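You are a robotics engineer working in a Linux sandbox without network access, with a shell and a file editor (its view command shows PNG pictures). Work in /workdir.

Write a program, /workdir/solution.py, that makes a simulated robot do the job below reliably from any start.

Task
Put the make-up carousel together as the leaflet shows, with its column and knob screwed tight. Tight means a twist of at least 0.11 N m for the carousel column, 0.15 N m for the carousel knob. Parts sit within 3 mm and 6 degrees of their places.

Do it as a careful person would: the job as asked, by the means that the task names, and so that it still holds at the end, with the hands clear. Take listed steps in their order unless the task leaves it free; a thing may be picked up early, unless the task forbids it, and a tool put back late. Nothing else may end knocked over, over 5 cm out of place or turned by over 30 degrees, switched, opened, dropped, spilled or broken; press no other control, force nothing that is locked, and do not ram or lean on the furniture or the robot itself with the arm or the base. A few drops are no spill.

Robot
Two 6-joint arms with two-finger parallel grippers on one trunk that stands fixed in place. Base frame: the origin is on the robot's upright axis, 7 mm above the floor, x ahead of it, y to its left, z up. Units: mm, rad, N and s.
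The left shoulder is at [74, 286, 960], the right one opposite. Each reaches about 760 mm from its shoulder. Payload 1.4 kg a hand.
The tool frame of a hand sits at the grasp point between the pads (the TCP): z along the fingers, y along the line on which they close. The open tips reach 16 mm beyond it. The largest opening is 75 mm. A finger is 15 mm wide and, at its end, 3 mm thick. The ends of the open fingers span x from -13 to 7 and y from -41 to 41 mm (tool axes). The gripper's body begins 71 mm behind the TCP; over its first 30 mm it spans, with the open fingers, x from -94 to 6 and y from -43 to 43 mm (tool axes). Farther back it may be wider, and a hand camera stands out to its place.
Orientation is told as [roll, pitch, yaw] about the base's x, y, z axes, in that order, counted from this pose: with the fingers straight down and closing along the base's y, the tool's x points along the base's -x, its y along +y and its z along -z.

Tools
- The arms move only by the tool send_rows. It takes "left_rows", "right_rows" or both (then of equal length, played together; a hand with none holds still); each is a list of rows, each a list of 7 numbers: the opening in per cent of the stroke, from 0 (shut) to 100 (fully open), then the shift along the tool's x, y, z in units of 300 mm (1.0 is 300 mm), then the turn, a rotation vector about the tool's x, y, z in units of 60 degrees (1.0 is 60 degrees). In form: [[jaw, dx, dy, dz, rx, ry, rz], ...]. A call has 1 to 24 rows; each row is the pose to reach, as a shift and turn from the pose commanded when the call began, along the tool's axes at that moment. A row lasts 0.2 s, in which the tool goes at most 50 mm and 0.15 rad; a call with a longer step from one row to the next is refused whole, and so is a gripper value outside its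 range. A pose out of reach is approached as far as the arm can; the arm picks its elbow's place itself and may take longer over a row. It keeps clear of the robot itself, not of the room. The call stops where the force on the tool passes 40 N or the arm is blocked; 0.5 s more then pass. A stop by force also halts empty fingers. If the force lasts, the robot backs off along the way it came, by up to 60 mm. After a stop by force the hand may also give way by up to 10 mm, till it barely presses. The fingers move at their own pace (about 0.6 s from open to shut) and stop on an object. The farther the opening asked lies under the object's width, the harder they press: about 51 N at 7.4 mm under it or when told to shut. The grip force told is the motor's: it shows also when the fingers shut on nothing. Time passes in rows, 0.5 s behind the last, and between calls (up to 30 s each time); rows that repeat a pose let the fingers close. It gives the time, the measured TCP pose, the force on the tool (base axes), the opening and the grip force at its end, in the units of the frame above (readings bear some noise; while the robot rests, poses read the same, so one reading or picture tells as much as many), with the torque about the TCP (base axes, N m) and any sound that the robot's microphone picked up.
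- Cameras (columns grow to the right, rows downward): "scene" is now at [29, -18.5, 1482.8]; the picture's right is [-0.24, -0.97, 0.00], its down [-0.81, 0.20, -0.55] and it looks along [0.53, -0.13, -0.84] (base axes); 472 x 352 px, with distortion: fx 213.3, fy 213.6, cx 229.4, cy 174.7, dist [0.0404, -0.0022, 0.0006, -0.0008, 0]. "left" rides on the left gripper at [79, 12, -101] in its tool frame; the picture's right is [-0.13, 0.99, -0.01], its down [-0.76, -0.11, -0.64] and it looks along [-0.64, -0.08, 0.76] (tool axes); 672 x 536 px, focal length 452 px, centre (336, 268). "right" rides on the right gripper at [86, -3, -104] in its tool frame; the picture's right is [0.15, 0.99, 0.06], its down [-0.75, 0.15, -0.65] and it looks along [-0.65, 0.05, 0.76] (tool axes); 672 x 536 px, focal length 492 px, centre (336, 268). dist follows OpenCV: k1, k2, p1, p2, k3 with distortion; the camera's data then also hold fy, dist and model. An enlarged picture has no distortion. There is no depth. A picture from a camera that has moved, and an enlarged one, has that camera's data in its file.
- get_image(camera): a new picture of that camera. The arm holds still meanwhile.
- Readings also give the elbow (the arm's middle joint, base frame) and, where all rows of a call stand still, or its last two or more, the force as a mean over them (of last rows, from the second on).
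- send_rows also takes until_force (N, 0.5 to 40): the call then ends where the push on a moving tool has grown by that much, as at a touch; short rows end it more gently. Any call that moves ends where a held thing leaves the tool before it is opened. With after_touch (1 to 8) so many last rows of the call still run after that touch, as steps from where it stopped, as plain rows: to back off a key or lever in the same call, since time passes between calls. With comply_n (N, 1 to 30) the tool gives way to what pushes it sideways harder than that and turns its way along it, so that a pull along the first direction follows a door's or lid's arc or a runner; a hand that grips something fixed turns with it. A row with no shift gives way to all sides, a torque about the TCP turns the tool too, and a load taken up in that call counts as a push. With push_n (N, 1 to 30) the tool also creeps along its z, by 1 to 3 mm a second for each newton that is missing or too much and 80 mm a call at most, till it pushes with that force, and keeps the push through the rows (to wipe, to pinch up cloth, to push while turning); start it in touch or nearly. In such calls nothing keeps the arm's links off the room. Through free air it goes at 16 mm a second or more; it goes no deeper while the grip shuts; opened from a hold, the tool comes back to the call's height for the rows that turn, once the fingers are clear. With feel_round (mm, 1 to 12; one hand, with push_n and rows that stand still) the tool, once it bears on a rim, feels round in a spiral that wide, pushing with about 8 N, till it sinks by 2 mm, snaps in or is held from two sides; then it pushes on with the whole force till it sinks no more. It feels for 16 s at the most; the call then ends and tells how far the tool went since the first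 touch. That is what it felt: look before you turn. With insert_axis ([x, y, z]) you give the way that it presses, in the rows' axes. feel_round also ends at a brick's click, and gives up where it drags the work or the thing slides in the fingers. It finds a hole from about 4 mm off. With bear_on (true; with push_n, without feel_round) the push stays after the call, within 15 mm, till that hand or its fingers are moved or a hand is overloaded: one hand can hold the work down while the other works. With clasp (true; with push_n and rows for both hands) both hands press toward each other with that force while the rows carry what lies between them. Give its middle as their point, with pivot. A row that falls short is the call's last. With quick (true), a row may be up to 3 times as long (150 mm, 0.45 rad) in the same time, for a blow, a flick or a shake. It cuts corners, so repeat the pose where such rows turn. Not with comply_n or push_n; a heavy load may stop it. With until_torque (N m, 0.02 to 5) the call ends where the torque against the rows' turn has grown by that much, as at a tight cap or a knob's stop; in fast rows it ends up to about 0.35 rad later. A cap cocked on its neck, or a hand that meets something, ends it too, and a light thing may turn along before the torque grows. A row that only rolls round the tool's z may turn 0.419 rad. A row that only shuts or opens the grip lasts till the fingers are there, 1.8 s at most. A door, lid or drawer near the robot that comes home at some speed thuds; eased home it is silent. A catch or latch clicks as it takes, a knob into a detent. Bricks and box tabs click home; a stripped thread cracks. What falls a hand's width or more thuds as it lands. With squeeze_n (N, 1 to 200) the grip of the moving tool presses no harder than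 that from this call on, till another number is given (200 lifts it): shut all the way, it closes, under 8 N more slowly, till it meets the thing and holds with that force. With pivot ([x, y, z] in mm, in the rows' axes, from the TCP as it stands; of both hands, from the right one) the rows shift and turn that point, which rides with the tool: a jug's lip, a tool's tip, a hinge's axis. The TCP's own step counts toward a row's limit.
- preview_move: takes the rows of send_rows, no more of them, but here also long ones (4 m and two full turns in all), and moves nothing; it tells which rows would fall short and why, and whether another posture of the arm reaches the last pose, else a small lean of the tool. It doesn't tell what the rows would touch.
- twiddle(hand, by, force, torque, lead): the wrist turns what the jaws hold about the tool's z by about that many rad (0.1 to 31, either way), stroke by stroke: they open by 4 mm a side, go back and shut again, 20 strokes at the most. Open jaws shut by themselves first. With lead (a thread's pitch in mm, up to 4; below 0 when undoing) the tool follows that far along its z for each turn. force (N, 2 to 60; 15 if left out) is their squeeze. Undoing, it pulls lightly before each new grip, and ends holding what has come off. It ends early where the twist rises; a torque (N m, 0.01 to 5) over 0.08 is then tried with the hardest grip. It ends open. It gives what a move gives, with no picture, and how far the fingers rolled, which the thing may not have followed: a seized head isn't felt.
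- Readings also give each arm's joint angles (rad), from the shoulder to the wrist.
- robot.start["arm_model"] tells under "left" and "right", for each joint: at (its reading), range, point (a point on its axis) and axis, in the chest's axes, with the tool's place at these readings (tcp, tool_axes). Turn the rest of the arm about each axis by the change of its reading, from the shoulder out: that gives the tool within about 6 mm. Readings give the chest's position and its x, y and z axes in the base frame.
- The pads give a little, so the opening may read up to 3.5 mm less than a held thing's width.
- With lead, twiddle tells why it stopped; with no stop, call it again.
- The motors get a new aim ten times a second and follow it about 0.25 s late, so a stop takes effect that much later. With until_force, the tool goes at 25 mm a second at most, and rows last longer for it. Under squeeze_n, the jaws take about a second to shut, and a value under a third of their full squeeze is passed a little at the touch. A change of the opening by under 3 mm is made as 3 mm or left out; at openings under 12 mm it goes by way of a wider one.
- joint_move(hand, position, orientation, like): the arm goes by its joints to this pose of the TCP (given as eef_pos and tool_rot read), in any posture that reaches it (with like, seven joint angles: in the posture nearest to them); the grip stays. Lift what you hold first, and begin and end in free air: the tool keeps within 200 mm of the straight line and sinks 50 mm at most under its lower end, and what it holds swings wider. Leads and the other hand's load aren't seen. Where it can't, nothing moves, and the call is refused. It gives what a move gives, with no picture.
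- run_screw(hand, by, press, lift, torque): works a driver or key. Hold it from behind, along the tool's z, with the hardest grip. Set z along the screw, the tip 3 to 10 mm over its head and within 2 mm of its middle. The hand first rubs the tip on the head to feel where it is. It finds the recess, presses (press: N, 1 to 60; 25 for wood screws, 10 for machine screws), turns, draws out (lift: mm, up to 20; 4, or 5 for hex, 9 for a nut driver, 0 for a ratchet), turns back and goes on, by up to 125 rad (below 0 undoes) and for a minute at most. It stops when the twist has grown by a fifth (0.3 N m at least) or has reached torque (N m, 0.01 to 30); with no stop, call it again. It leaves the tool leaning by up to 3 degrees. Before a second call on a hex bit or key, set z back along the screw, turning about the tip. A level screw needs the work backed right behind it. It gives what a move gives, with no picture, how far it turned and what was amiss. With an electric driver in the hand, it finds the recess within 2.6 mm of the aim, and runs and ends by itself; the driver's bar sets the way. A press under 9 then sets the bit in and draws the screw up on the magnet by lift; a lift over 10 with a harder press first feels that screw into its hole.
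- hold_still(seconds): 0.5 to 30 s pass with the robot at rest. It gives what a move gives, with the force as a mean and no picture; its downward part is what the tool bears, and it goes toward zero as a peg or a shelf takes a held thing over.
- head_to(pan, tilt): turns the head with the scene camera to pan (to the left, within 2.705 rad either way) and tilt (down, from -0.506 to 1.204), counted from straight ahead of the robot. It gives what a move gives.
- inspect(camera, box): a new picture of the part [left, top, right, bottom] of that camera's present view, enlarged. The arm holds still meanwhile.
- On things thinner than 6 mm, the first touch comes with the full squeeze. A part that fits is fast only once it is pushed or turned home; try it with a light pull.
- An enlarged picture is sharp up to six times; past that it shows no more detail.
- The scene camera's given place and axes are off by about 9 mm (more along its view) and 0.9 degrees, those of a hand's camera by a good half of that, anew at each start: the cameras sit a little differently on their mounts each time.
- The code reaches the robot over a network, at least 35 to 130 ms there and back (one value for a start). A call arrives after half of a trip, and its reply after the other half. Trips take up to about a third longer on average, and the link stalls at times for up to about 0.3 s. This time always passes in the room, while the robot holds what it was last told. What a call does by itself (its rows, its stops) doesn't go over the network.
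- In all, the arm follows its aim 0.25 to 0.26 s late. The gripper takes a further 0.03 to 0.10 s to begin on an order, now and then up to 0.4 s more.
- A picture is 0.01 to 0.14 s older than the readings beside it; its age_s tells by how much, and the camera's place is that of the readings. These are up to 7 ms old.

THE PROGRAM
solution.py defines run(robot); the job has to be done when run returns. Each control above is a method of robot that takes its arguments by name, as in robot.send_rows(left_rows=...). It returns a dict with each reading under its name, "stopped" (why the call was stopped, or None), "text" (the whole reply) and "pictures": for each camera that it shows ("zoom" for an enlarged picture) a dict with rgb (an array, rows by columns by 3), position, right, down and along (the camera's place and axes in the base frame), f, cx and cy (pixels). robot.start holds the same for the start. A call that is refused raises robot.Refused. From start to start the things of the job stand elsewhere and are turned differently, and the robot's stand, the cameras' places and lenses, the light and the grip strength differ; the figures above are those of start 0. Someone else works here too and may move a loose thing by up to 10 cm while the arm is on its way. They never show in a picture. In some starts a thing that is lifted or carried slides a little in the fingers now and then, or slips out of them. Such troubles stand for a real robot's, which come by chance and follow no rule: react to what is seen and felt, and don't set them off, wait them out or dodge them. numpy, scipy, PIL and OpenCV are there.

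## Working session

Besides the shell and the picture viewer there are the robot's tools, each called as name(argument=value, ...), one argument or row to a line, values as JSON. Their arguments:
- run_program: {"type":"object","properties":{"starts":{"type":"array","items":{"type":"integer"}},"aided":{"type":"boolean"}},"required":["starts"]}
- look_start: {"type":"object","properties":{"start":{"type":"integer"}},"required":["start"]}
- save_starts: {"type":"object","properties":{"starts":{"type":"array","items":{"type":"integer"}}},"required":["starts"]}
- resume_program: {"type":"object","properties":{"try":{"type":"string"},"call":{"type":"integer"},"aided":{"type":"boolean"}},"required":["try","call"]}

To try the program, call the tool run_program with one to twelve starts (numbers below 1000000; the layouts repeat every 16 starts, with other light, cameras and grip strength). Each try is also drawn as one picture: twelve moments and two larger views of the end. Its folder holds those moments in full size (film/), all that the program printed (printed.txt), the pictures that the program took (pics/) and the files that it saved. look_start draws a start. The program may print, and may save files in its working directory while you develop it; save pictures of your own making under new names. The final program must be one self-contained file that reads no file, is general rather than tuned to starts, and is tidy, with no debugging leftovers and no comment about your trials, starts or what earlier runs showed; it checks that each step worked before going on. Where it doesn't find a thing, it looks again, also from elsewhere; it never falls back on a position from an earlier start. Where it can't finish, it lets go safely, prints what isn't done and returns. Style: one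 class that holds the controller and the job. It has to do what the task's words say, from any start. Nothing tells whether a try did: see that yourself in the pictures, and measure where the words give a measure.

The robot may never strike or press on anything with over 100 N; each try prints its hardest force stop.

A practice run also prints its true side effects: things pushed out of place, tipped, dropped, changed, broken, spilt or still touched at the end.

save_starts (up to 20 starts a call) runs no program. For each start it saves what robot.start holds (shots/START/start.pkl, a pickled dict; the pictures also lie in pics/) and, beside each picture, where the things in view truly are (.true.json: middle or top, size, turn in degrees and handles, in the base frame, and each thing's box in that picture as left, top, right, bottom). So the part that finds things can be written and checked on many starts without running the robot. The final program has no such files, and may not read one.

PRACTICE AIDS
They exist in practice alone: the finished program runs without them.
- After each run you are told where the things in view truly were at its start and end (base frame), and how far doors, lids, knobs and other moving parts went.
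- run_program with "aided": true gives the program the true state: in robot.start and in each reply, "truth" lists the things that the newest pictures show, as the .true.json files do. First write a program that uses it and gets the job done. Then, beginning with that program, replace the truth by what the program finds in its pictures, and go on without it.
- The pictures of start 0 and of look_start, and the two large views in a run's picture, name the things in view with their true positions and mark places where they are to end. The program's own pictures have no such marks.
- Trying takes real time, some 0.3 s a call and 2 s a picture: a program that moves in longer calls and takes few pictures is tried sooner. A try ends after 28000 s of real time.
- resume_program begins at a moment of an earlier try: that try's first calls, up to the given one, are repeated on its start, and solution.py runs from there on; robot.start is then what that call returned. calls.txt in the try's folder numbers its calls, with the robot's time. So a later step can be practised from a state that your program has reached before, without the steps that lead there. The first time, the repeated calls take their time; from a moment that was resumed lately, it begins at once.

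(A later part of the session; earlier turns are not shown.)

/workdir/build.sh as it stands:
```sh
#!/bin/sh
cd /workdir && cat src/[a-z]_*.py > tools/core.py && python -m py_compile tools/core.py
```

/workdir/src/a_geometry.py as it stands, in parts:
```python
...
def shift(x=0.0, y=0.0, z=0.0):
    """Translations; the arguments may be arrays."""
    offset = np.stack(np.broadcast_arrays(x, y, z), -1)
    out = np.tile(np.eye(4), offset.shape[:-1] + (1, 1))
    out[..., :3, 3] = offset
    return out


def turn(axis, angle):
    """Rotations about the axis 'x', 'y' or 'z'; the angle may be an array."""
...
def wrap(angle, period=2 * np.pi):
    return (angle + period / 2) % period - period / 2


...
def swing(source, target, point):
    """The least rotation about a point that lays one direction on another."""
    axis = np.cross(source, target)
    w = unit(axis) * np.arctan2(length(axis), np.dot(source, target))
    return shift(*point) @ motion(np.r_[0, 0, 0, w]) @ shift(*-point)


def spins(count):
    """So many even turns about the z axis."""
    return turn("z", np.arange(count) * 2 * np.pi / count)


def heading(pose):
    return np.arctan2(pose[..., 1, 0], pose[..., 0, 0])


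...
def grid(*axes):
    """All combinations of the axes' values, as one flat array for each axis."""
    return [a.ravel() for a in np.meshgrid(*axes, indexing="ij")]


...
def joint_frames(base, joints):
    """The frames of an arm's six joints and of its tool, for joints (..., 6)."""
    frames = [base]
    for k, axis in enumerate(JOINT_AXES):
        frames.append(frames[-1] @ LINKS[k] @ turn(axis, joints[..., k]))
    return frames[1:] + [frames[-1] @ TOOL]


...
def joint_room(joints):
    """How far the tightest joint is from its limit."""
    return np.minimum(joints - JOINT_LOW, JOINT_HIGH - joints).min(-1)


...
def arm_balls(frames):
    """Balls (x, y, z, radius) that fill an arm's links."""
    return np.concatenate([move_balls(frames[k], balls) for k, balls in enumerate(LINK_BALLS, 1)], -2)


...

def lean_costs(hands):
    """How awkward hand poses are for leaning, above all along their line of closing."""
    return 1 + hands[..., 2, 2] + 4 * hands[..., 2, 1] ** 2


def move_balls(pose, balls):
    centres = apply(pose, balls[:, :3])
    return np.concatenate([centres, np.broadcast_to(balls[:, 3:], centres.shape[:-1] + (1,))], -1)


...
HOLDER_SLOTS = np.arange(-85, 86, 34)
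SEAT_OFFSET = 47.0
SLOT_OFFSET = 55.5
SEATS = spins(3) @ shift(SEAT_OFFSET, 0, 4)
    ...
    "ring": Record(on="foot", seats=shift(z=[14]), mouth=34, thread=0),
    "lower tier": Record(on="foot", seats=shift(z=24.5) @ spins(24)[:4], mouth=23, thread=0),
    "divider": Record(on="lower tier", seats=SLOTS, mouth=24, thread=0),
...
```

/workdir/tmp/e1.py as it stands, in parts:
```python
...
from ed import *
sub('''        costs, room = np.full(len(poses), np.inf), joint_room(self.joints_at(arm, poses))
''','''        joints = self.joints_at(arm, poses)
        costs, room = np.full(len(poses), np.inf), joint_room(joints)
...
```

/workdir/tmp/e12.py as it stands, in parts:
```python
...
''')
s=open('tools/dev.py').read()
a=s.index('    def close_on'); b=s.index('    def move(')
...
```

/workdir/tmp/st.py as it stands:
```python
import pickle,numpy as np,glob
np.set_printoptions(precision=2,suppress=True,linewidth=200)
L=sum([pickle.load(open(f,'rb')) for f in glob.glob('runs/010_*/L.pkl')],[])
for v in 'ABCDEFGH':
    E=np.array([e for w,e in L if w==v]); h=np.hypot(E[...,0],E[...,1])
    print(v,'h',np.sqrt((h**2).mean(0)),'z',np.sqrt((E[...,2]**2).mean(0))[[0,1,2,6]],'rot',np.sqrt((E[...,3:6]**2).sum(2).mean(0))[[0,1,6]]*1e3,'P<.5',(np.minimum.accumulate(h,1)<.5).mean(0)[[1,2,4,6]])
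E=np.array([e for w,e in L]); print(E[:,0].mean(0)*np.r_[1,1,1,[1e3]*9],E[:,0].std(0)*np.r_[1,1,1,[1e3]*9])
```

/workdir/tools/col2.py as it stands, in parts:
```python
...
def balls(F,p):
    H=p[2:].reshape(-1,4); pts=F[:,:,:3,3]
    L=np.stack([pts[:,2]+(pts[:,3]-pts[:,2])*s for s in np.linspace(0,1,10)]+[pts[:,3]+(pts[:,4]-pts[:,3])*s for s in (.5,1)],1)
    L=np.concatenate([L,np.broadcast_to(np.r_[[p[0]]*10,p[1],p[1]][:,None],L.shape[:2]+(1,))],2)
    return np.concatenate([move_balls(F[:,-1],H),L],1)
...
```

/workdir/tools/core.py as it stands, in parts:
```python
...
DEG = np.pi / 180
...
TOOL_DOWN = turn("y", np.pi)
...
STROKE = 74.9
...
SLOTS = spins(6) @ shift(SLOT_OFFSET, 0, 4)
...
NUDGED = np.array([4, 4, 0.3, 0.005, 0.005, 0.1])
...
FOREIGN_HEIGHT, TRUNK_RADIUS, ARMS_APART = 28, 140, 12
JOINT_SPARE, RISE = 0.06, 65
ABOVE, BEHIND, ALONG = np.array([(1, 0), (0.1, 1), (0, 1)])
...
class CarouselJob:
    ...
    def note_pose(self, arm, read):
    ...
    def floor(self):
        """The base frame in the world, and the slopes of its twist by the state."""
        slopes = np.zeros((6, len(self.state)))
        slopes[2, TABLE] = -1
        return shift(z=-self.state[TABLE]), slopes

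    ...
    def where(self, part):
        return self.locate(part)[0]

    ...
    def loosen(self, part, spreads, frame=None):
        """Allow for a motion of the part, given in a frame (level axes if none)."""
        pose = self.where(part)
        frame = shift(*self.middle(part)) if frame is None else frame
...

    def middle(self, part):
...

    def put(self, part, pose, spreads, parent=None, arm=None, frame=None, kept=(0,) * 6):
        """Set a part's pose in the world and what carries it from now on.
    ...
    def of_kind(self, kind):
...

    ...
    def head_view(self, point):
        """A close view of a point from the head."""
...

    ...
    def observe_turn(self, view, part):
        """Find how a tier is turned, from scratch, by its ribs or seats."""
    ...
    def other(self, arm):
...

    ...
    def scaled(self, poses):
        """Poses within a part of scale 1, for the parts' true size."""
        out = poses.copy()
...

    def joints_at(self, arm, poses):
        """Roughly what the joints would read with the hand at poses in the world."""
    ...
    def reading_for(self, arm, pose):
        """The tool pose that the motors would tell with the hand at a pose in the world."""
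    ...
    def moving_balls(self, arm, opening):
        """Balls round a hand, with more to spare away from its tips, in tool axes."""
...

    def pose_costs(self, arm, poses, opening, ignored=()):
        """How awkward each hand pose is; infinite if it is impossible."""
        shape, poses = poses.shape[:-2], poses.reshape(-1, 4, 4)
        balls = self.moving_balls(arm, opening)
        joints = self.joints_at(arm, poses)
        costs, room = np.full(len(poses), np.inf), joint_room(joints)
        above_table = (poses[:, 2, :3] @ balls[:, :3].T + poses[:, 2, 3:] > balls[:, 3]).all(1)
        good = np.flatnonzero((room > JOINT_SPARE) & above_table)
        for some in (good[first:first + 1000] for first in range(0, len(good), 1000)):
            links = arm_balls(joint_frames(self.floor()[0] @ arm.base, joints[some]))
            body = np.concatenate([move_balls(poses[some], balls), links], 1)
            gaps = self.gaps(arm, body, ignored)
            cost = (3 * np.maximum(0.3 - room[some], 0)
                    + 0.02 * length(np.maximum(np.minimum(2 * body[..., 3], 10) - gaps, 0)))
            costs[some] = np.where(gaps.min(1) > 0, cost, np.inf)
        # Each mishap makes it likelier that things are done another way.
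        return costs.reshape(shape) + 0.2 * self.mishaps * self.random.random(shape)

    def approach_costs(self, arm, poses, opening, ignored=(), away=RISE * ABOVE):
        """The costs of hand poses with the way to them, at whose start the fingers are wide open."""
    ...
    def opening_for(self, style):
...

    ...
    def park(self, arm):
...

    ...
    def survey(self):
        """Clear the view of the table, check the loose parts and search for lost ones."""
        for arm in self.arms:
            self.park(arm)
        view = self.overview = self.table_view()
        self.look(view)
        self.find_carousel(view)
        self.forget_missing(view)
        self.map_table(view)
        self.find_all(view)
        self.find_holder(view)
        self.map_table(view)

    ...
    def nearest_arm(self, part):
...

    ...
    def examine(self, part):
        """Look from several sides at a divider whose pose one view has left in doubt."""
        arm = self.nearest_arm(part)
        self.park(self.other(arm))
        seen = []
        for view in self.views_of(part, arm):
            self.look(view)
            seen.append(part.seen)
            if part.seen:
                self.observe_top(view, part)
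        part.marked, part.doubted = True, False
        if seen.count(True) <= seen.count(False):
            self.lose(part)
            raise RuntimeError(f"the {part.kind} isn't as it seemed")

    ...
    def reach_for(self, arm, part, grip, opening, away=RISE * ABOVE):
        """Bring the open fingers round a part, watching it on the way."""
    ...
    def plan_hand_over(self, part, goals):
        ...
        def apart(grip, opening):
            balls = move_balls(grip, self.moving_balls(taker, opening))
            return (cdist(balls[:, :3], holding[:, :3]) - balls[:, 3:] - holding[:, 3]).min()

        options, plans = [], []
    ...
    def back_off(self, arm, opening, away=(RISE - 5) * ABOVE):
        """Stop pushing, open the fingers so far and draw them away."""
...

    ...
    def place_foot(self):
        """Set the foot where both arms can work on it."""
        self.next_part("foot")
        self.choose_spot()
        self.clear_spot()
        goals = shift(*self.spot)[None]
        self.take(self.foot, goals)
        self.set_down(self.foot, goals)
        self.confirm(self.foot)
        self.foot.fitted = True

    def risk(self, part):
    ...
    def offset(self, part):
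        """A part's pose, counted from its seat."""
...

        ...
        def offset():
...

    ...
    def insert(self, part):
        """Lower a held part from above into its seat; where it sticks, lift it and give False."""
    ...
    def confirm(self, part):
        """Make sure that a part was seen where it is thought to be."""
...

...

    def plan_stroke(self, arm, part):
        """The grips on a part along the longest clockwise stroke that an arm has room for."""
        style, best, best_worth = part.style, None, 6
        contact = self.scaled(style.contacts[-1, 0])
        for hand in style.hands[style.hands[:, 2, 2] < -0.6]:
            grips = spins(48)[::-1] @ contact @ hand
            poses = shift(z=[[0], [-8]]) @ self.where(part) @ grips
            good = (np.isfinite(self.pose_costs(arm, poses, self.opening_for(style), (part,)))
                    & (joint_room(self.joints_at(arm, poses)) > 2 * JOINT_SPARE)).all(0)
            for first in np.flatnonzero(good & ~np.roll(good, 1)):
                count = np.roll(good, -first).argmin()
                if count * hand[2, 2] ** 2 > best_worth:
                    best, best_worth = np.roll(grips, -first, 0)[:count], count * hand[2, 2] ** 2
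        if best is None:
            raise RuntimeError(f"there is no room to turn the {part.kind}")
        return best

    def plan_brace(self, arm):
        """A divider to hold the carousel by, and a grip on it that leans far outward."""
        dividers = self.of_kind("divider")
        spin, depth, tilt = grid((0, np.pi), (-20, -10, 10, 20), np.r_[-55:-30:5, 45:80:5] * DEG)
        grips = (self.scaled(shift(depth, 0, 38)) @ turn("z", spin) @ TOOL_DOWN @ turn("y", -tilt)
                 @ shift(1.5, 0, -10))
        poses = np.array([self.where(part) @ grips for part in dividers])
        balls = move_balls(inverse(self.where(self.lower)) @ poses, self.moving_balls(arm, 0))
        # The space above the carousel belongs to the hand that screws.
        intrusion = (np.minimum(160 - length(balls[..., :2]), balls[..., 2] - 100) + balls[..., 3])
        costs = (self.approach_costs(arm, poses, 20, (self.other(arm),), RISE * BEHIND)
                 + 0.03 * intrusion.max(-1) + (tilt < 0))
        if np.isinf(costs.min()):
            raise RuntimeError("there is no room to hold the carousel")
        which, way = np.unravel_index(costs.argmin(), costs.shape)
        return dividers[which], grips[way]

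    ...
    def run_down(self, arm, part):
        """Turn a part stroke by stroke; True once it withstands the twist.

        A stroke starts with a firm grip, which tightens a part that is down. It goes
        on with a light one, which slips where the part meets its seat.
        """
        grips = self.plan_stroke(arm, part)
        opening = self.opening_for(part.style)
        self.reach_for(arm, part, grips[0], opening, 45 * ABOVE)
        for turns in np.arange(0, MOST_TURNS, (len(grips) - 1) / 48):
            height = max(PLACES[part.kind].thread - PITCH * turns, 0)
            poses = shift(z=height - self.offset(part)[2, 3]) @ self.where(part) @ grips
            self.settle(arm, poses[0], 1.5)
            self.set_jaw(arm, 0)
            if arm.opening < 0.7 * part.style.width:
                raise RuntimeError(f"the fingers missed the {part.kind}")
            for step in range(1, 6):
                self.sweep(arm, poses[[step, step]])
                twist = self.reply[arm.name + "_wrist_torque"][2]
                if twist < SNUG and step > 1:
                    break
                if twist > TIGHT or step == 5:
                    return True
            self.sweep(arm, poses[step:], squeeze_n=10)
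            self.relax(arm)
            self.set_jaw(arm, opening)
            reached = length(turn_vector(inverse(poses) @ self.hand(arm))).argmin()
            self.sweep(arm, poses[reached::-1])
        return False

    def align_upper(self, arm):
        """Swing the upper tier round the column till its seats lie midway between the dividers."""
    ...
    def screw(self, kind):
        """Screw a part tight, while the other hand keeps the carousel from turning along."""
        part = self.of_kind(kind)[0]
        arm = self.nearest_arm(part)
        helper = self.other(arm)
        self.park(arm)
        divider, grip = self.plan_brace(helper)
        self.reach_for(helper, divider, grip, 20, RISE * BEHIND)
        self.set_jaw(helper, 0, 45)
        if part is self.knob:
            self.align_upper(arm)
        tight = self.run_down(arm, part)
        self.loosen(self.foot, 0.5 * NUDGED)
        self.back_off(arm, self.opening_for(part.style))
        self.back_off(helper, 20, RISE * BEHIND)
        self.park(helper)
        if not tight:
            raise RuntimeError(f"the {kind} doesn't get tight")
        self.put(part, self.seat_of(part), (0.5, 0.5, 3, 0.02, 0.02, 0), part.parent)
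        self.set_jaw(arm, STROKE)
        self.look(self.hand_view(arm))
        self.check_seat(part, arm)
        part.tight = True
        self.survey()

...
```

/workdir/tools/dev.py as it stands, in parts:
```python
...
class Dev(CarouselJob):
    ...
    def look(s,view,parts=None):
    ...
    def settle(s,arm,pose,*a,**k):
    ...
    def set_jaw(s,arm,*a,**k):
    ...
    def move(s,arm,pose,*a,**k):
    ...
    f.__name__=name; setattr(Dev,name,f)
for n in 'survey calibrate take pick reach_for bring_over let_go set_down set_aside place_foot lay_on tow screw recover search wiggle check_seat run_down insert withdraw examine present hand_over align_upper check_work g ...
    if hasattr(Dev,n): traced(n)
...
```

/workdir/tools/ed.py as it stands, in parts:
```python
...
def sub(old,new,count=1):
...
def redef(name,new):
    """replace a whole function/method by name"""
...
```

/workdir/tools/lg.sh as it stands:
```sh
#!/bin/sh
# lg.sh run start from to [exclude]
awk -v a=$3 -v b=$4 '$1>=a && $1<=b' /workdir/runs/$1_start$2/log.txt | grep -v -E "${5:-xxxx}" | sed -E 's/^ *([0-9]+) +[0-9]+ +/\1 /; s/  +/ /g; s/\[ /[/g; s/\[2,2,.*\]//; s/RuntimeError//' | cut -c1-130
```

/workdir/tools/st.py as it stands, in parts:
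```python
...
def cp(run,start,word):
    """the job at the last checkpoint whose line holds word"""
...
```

```bash
cd /workdir
cat > tmp/e14.py <<'E'
import sys; sys.path.insert(0,'tools')
from ed import *
sub('seats=shift(z=24.5) @ spins(24)[:4]','seats=shift(z=[24.5]) @ turn("z", SIDEWAYS)')
sub('''SEAT_OFFSET = 47.0
''','''# The lower tier's heading at which a divider points to either side, where a hand can hold it.
SIDEWAYS = 87 * DEG
SEAT_OFFSET = 47.0
''')
sub('''        self.confirm(self.foot)
''','''        self.confirm(self.foot)
        self.put(self.foot, shift(*self.foot.pose[:3, 3]), np.zeros(6), kept=(1, 1, 1, 1, 1, 0))
''')
sub('''def lean_costs(hands):''','''def best_stroke(grips, good):
    """Of rings of grips, the longest run of good ones; a leaning hand counts for less."""
    runs = [np.roll(ring, -first, 0)[:np.roll(free, -first).argmin()]
            for ring, free in zip(grips, good) for first in np.flatnonzero(free & ~np.roll(free, 1))]
    return max(runs, key=lambda run: (run[:, 2, 2] ** 2).sum(), default=())


def lean_costs(hands):''')
redef('plan_stroke','''
    def screwing_grips(self, arm, part, ignored=()):
        """Rings of grips on a part's top, in clockwise order; and which the arm has room for."""
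        style = part.style
        hands = style.hands[style.hands[:, 2, 2] < -0.6]
        grips = spins(48)[::-1] @ self.scaled(style.contacts[-1]) @ hands[:, None]
        poses = shift(z=[[[0]], [[-8]]]) @ self.where(part) @ grips
        free = np.isfinite(self.pose_costs(arm, poses, self.opening_for(style), (part, *ignored)))
        return grips, (free & (joint_room(self.joints_at(arm, poses)) > 1.5 * JOINT_SPARE)).all(0)

    def tier_grips(self, tier):
        """Grips on a fitted tier: on the upper one's rim, or on the lower one's dividers from outside."""
        if tier is self.upper:
            return self.grips(tier, tier.style).poses.reshape(-1, 4, 4)
        spin, depth, tilt = grid((0, np.pi), (10, 22), np.r_[-55:-30:5, 45:80:5] * DEG)
        return (self.scaled(SLOTS[:, None] @ shift(depth, 0, 38)) @ turn("z", spin) @ TOOL_DOWN
                @ turn("y", -tilt) @ shift(1.5, 0, -10)).reshape(-1, 4, 4)
''')
redef('plan_brace','''
    def plan_brace(self, arm, part):
        """The grip on the lower tier in which the other hand leaves an arm most room for screwing."""
        helper, braces = self.other(arm), self.tier_grips(self.lower)
        grips, good = self.screwing_grips(arm, part, (helper,))
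        swept = self.balls_at(arm, self.where(part) @ grips[good], STROKE)
        poses = self.where(self.lower) @ braces
        costs = self.approach_costs(helper, poses, PINCH, (arm,), RISE * BEHIND)
        for k in np.flatnonzero(np.isfinite(costs)):
            free = good.copy()
            free[good] = ball_gaps(swept, self.balls_at(helper, poses[k], 3)).min(-1) > ARMS_APART + 5
            costs[k] += 40 / (len(best_stroke(grips, free)) + 1)
        if np.isinf(costs.min()):
            raise RuntimeError("there is no room to hold the carousel")
        return braces[costs.argmin()]
''')
redef('align_upper','''
    def misalignment(self, tier):
        """Look how far a tier is turned from its heading, give or take sixths of a turn."""
        view = self.head_view(self.middle(tier))
        self.observe_turn(view, tier)
        self.look(view)
        if tier is self.lower:
            return wrap(heading(self.where(tier)) - SIDEWAYS, 60 * DEG)
        angle = heading(self.offset(tier))
        tier.seat = tier.seat @ turn("z", angle - wrap(angle, 60 * DEG))
        return wrap(angle, 60 * DEG)

    def align(self, tier, arms, tolerance):
        """Swing a tier round its axis to its heading, with one of the arms."""
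        grips = self.tier_grips(tier)
        for _ in range(3):
            for arm in arms:
                self.park(arm)
            turns = turn("z", -self.misalignment(tier) * np.arange(3) / 2)
            if abs(heading(turns[-1])) < tolerance:
                return
            hands = self.where(tier) @ turns[::2, None] @ grips
            costs = np.sum([lean_costs(hands) + self.approach_costs(arm, hands, PINCH, (), RISE * BEHIND)
                            for arm in arms], 1)
            if np.isinf(costs.min()):
                return
            side, way = np.unravel_index(costs.argmin(), costs.shape)
            arm, grip = arms[side], grips[way]
            self.reach_for(arm, tier, grip, PINCH, RISE * BEHIND)
            self.set_jaw(arm, 0, 10)
            for pose in self.where(tier) @ turns[1:]:
                self.move(arm, pose @ grip, 4)
            self.settle(arm, pose @ grip, 1.5)
            self.put(tier, pose, (0.3, 0.3, 0.3, 0.005, 0.005, 0.05), tier.parent)
            self.loosen(self.foot, 0.5 * NUDGED)
            self.back_off(arm, PINCH, RISE * BEHIND)
        self.park(arm)
''')
sub('''        self.park(arm)
        divider, grip = self.plan_brace(helper)
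        self.reach_for(helper, divider, grip, 20, RISE * BEHIND)
''','''        self.align(self.lower, self.arms, 7 * DEG)
        self.reach_for(helper, self.lower, self.plan_brace(arm, part), PINCH, RISE * BEHIND)
''')
sub('self.align_upper(arm)','self.align(self.upper, [arm], 3.5 * DEG)')
sub('self.back_off(helper, 20, RISE * BEHIND)','self.back_off(helper, PINCH, RISE * BEHIND)')
sub('JOINT_SPARE, RISE = 0.06, 65','JOINT_SPARE, RISE, PINCH = 0.06, 65, 19')
sub('''        grips = self.plan_stroke(arm, part)
''','''        grips = best_stroke(*self.screwing_grips(arm, part))
        if len(grips) < 7:
            raise RuntimeError(f"there is no room to turn the {part.kind}")
''')
sub('''        arm = self.nearest_arm(part)
        helper = self.other(arm)
''','''        arm = self.nearest_arm(part)
        arm, helper = (arm, self.other(arm)) if self.mishaps % 4 < 2 else (self.other(arm), arm)
''')
sub('''def move_balls(pose, balls):''','''def ball_gaps(balls, others):
    """How far each of the balls (..., 4) is from the nearest of the others (n, 4)."""
    apart = (cdist(balls[..., :3].reshape(-1, 3), others[:, :3]) - others[:, 3]).min(1)
    return apart.reshape(balls.shape[:-1]) - balls[..., 3]


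def move_balls(pose, balls):''')
sub('''            balls = move_balls(grip, self.moving_balls(taker, opening))
            return (cdist(balls[:, :3], holding[:, :3]) - balls[:, 3:] - holding[:, 3]).min()
''','''            return ball_gaps(move_balls(grip, self.moving_balls(taker, opening)), holding).min()
''')
sub('''    def pose_costs(self''','''    def balls_at(self, arm, poses, opening):
        """Balls round an arm and its hand, for hand poses in the world."""
        links = arm_balls(joint_frames(self.floor()[0] @ arm.base, self.joints_at(arm, poses)))
        return np.concatenate([move_balls(poses, self.moving_balls(arm, opening)), links], -2)

    def pose_costs(self''')
sub('''            links = arm_balls(joint_frames(self.floor()[0] @ arm.base, joints[some]))
            body = np.concatenate([move_balls(poses[some], balls), links], 1)
''','''            body = self.balls_at(arm, poses[some], opening)
''')
sub('''        joints = self.joints_at(arm, poses)
        costs, room = np.full(len(poses), np.inf), joint_room(joints)
''','''        costs, room = np.full(len(poses), np.inf), joint_room(self.joints_at(arm, poses))
''')
s=open('tools/dev.py').read().replace('align_upper','align'); open('tools/dev.py','w').write(s)
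E
python tmp/e14.py && ./build.sh && cat > tmp/s2.py <<'E'
import sys; sys.path.insert(0,'tools')
from st import *
for run,st in ((24,11),(24,26),(24,14),(24,28),(24,5),(24,25),(24,7),(24,17),(24,18),(22,4),(22,3),(22,0),(22,6),(22,8),(22,13)):
  out=f'{run} {st}'
  for kind in ('column','knob'):
    j=cp(run,st,"lay_on ('%s"%kind)
    if not j: continue
    part=j.of_kind(kind)[0]; arm=j.nearest_arm(part); H=j.other(arm); out+=' '+kind
    for off in (-6,0,6):
        j.lower.pose=j.lower.pose@turn('z',-wrap(heading(j.where(j.lower))-SIDEWAYS-off*DEG,60*DEG)); t=time.time()
        try:
            g=j.plan_brace(arm,part); j.note_pose(H,j.reading_for(H,j.where(j.lower)@g)); H.opening=3
            s=best_stroke(*j.screwing_grips(arm,part)); out+=f' {len(s)}/{np.arccos(-s[0,2,2])/DEG:.0f}' if len(s) else ' 0'
        except RuntimeError as e: out+=' X'
  print(out,'%.1fs'%(time.time()-t))
E
python tmp/s2.py; tools/lg.sh 024 15 290 335 "settled|lift" | cut -c1-120
```

```text
24 11 column 20/20 20/20 20/20 knob 18/30 18/30 18/30 0.2s
24 26 column 30/10 30/10 29/20 0.4s
24 14 column 28/10 30/10 30/10 0.5s
24 28 column 28/20 28/20 27/20 0.3s
24 5 column 30/10 31/10 30/10 knob 25/10 24/10 24/10 0.2s
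24 25 column 18/30 28/20 30/10 knob X 31/0 32/0 0.3s
24 7 column 29/10 29/10 29/10 0.4s
24 17 column 30/10 28/20 27/20 knob 23/10 22/10 X 0.1s
24 18 column 30/10 31/10 30/10 0.6s
22 4 column 23/10 23/10 24/20 knob 19/20 19/20 15/30 0.2s
22 3 column 29/20 31/10 30/10 knob 31/0 31/0 31/0 0.3s
22 0 column 31/0 32/0 30/10 knob 23/10 23/10 23/10 0.2s
22 6 column 30/10 30/10 30/10 knob 22/20 22/20 22/20 0.2s
22 8 column 30/10 30/10 31/10 knob 27/10 27/10 27/10 0.2s
22 13 column 30/10 31/10 30/10 knob 27/10 27/10 X 0.1s
291 jaw 2.7 6.3
292 jaw 2.4 16.8
296 look r 0.4 div63 div*61 div68 col68 upp66 kno67 hol!38
297 look H div*68
297 bring_over divider #4 51.69
298 insert divider
299 look r 0.4 low72 div*59 div59 div80 div57 cup49
300 look H div*71 low72
303 look r 0.2 low72 div*61 div66 div62
304 look H div*69 low69
313 offset insert [-1.2 -0.2 2.1 -0.1 -0.6 0.2]
313 let_go divider [364.4 -172.9 28.8] [1,1,3,0.04,0.04,0.04] lower tier
318 look r 1.2 low69 div68 div60 div61 div48
318 check_seat divider right 0
318 offset sits [0. 0.1 -0.1 0.2 -0. 0.7]
318 CHECKPOINT lay_on ('divider',) True cpu 26
318 lay_on divider
318 take divider #3
318 pick divider view #2
318 reach_for right divider [1.5 -0. 44.5] 14.80
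320 look r 0.5 div61 div73 col77 upp76 kno68 hol!39
321 look H div!35
321 RAISE ("the divider isn't where it should be")
321 PRINT Trouble: the divider isn't where it should be.
321 recover
321 survey
328 look H low68 div71 div73 div!39 div71 div70 div63 col71 upp76 kno77 cup73 cup71 cup74 hol50
328 lay_on divider
328 take divider #3
328 pick divider view #2
328 reach_for right divider [1.5 -0. 44.5] 14.80
330 look r 1.0 low70 div71(3.0,1d) div71 div63 col73 upp73 hol48
335 look r 0.6 low70 div72 div71 div67 col74 hol49
```

```bash
cd /workdir && ls && wc -l src/*.py && cat build.sh && cat tools/devsol.py
```

```text
build.sh
pics
runs
shots
solution.py
src
src_022
src_024
start0
tmp
tools
   538 src/a_geometry.py
   223 src/b_vision.py
   628 src/c_estimate.py
   236 src/d_motion.py
   393 src/e_handling.py
   391 src/f_job.py
  2409 total
#!/bin/sh
cd /workdir && cat src/[a-z]_*.py > tools/core.py && python -m py_compile tools/core.py
import sys; sys.path.insert(0,'/workdir/tools')
from dev import *
def run(robot): resume(robot) if robot.start['time_s']>1 else main(robot)
```

```bash
cd /workdir && cat tools/sum.sh tools/lg.sh tools/ov.sh tools/tq.sh 2>/dev/null | head -60; cat tools/st.py | head -60; cat tools/ed.py | head -40
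```

```text
#!/bin/sh
for d in /workdir/runs/$1_start*; do echo "== ${d##*/} $(grep -c 'CHECKPOINT.*True' $d/log.txt) steps; $(grep CHECKP $d/log.txt | tail -1 | awk '{print $1" calls "$2" s cpu "$NF}')"; grep -E 'RAISE|Not done|CRASH|Error|VERDICT' $d/log.txt | sed 's/RuntimeError//; s/RAISE//; s/  */ /g' | cut -c1-${2:-110} | uniq -c -f3 | sed 's/^ *1 //; s/^ *//' ; done
#!/bin/sh
# lg.sh run start from to [exclude]
awk -v a=$3 -v b=$4 '$1>=a && $1<=b' /workdir/runs/$1_start$2/log.txt | grep -v -E "${5:-xxxx}" | sed -E 's/^ *([0-9]+) +[0-9]+ +/\1 /; s/  +/ /g; s/\[ /[/g; s/\[2,2,.*\]//; s/RuntimeError//' | cut -c1-130
#!/bin/bash
# ov.sh run start cols scale calls...
d=/workdir/runs/$1_start$2; c=$3; s=$4; shift 4; f=""; for n in "$@"; do f="$f $d/o$(printf %04d $n).jpg"; done; python /workdir/tools/mont.py /workdir/tmp/a.png $c $s $f
#!/bin/sh
# per screw: first-step torque of each stroke, last stroke in full
for d in /workdir/runs/$1_start*; do echo -n "${d##*_} "; awk '/run_down/{printf " | %s:", $5; f=1} f&&/ jaw /{printf " /"} f&&/sweep 2 /{printf " %s", $5} /check_seat|RAISE/{f=0} END{print ""}' $d/log.txt | sed 's/ 0\./ ./g; s/\/ /\//g'; done
import sys; sys.path.insert(0,'/workdir/tools')
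from off import *
import glob
def state(run,start,n):
    d,v,parts=pickle.load(open(f'/workdir/runs/{run:03d}_start{start}/v{n:04d}.pkl','rb'))
    j=CarouselJob.__new__(CarouselJob)
    cps=sorted(int(f.split('cp')[-1][:-4]) for f in glob.glob(f'/workdir/runs/{run:03d}_start{start}/cp*.pkl'))
    if cps: vars(j).update(pickle.load(open(f'/workdir/runs/{run:03d}_start{start}/cp{([c for c in cps if c<=n] or cps[:1])[-1]}.pkl','rb'))[1])
    vars(j).update(d); v.image=cv2.imdecode(v.image,1).astype(np.float32)
    for p in j.parts: p.shape=SHAPES[p.kind]
    return j,v
def tw(T): return np.r_[T[:3,3],turn_vector(T)/DEG].round(1)
def truth(j,*kinds):
    return [(NAMES.get(t['name'],t['name'])[:3],t['centre'],t.get('yaw'),t.get('tilt')) for t in j.truth or [] if NAMES.get(t['name']) in kinds]
def cp(run,start,word):
    """the job at the last checkpoint whose line holds word"""
    d=f'/workdir/runs/{run:03d}_start{start}'; L=[l for l in open(d+'/log.txt') if 'CHECKPOINT' in l and word in l]
    if not L: return None
    j=CarouselJob.__new__(CarouselJob); j.n,v=pickle.load(open(f'{d}/cp{int(L[-1].split()[0])}.pkl','rb')); vars(j).update(v); j.mishaps=0
    for p in j.parts:
        p.shape=SHAPES[p.kind]; p.style=STYLES.get(p.kind,[0])[0]; p.doubted=getattr(p,'doubted',False)
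    return j
"""tiny edit helper: sub(file, old, new)"""
import glob
def sub(old,new,count=1):
    hits=[f for f in glob.glob('/workdir/src/[a-z]_*.py') if old in open(f).read()]
    assert len(hits)==1,(len(hits),old[:80])
    s=open(hits[0]).read(); assert count==0 or s.count(old)==count,(s.count(old),old[:80])
    open(hits[0],'w').write(s.replace(old,new))
def redef(name,new):
    """replace a whole function/method by name"""
    import re
    for f in glob.glob('/workdir/src/[a-z]_*.py'):
        L=open(f).read().split('\n')
        for i,l in enumerate(L):
            m=re.match(r'( *)def '+name+r'\(',l)
            if m and len(m.group(1))<=4:
                ind=len(m.group(1)); j=i+1
                while j<len(L) and (not L[j].strip() or len(L[j])-len(L[j].lstrip())>ind): j+=1
                if new.strip():
                    while not L[j-1].strip(): j-=1
                L[i:j]=new.strip('\n').split('\n') if new.strip() else []
                open(f,'w').write('\n'.join(L)); return
    raise KeyError(name)
```

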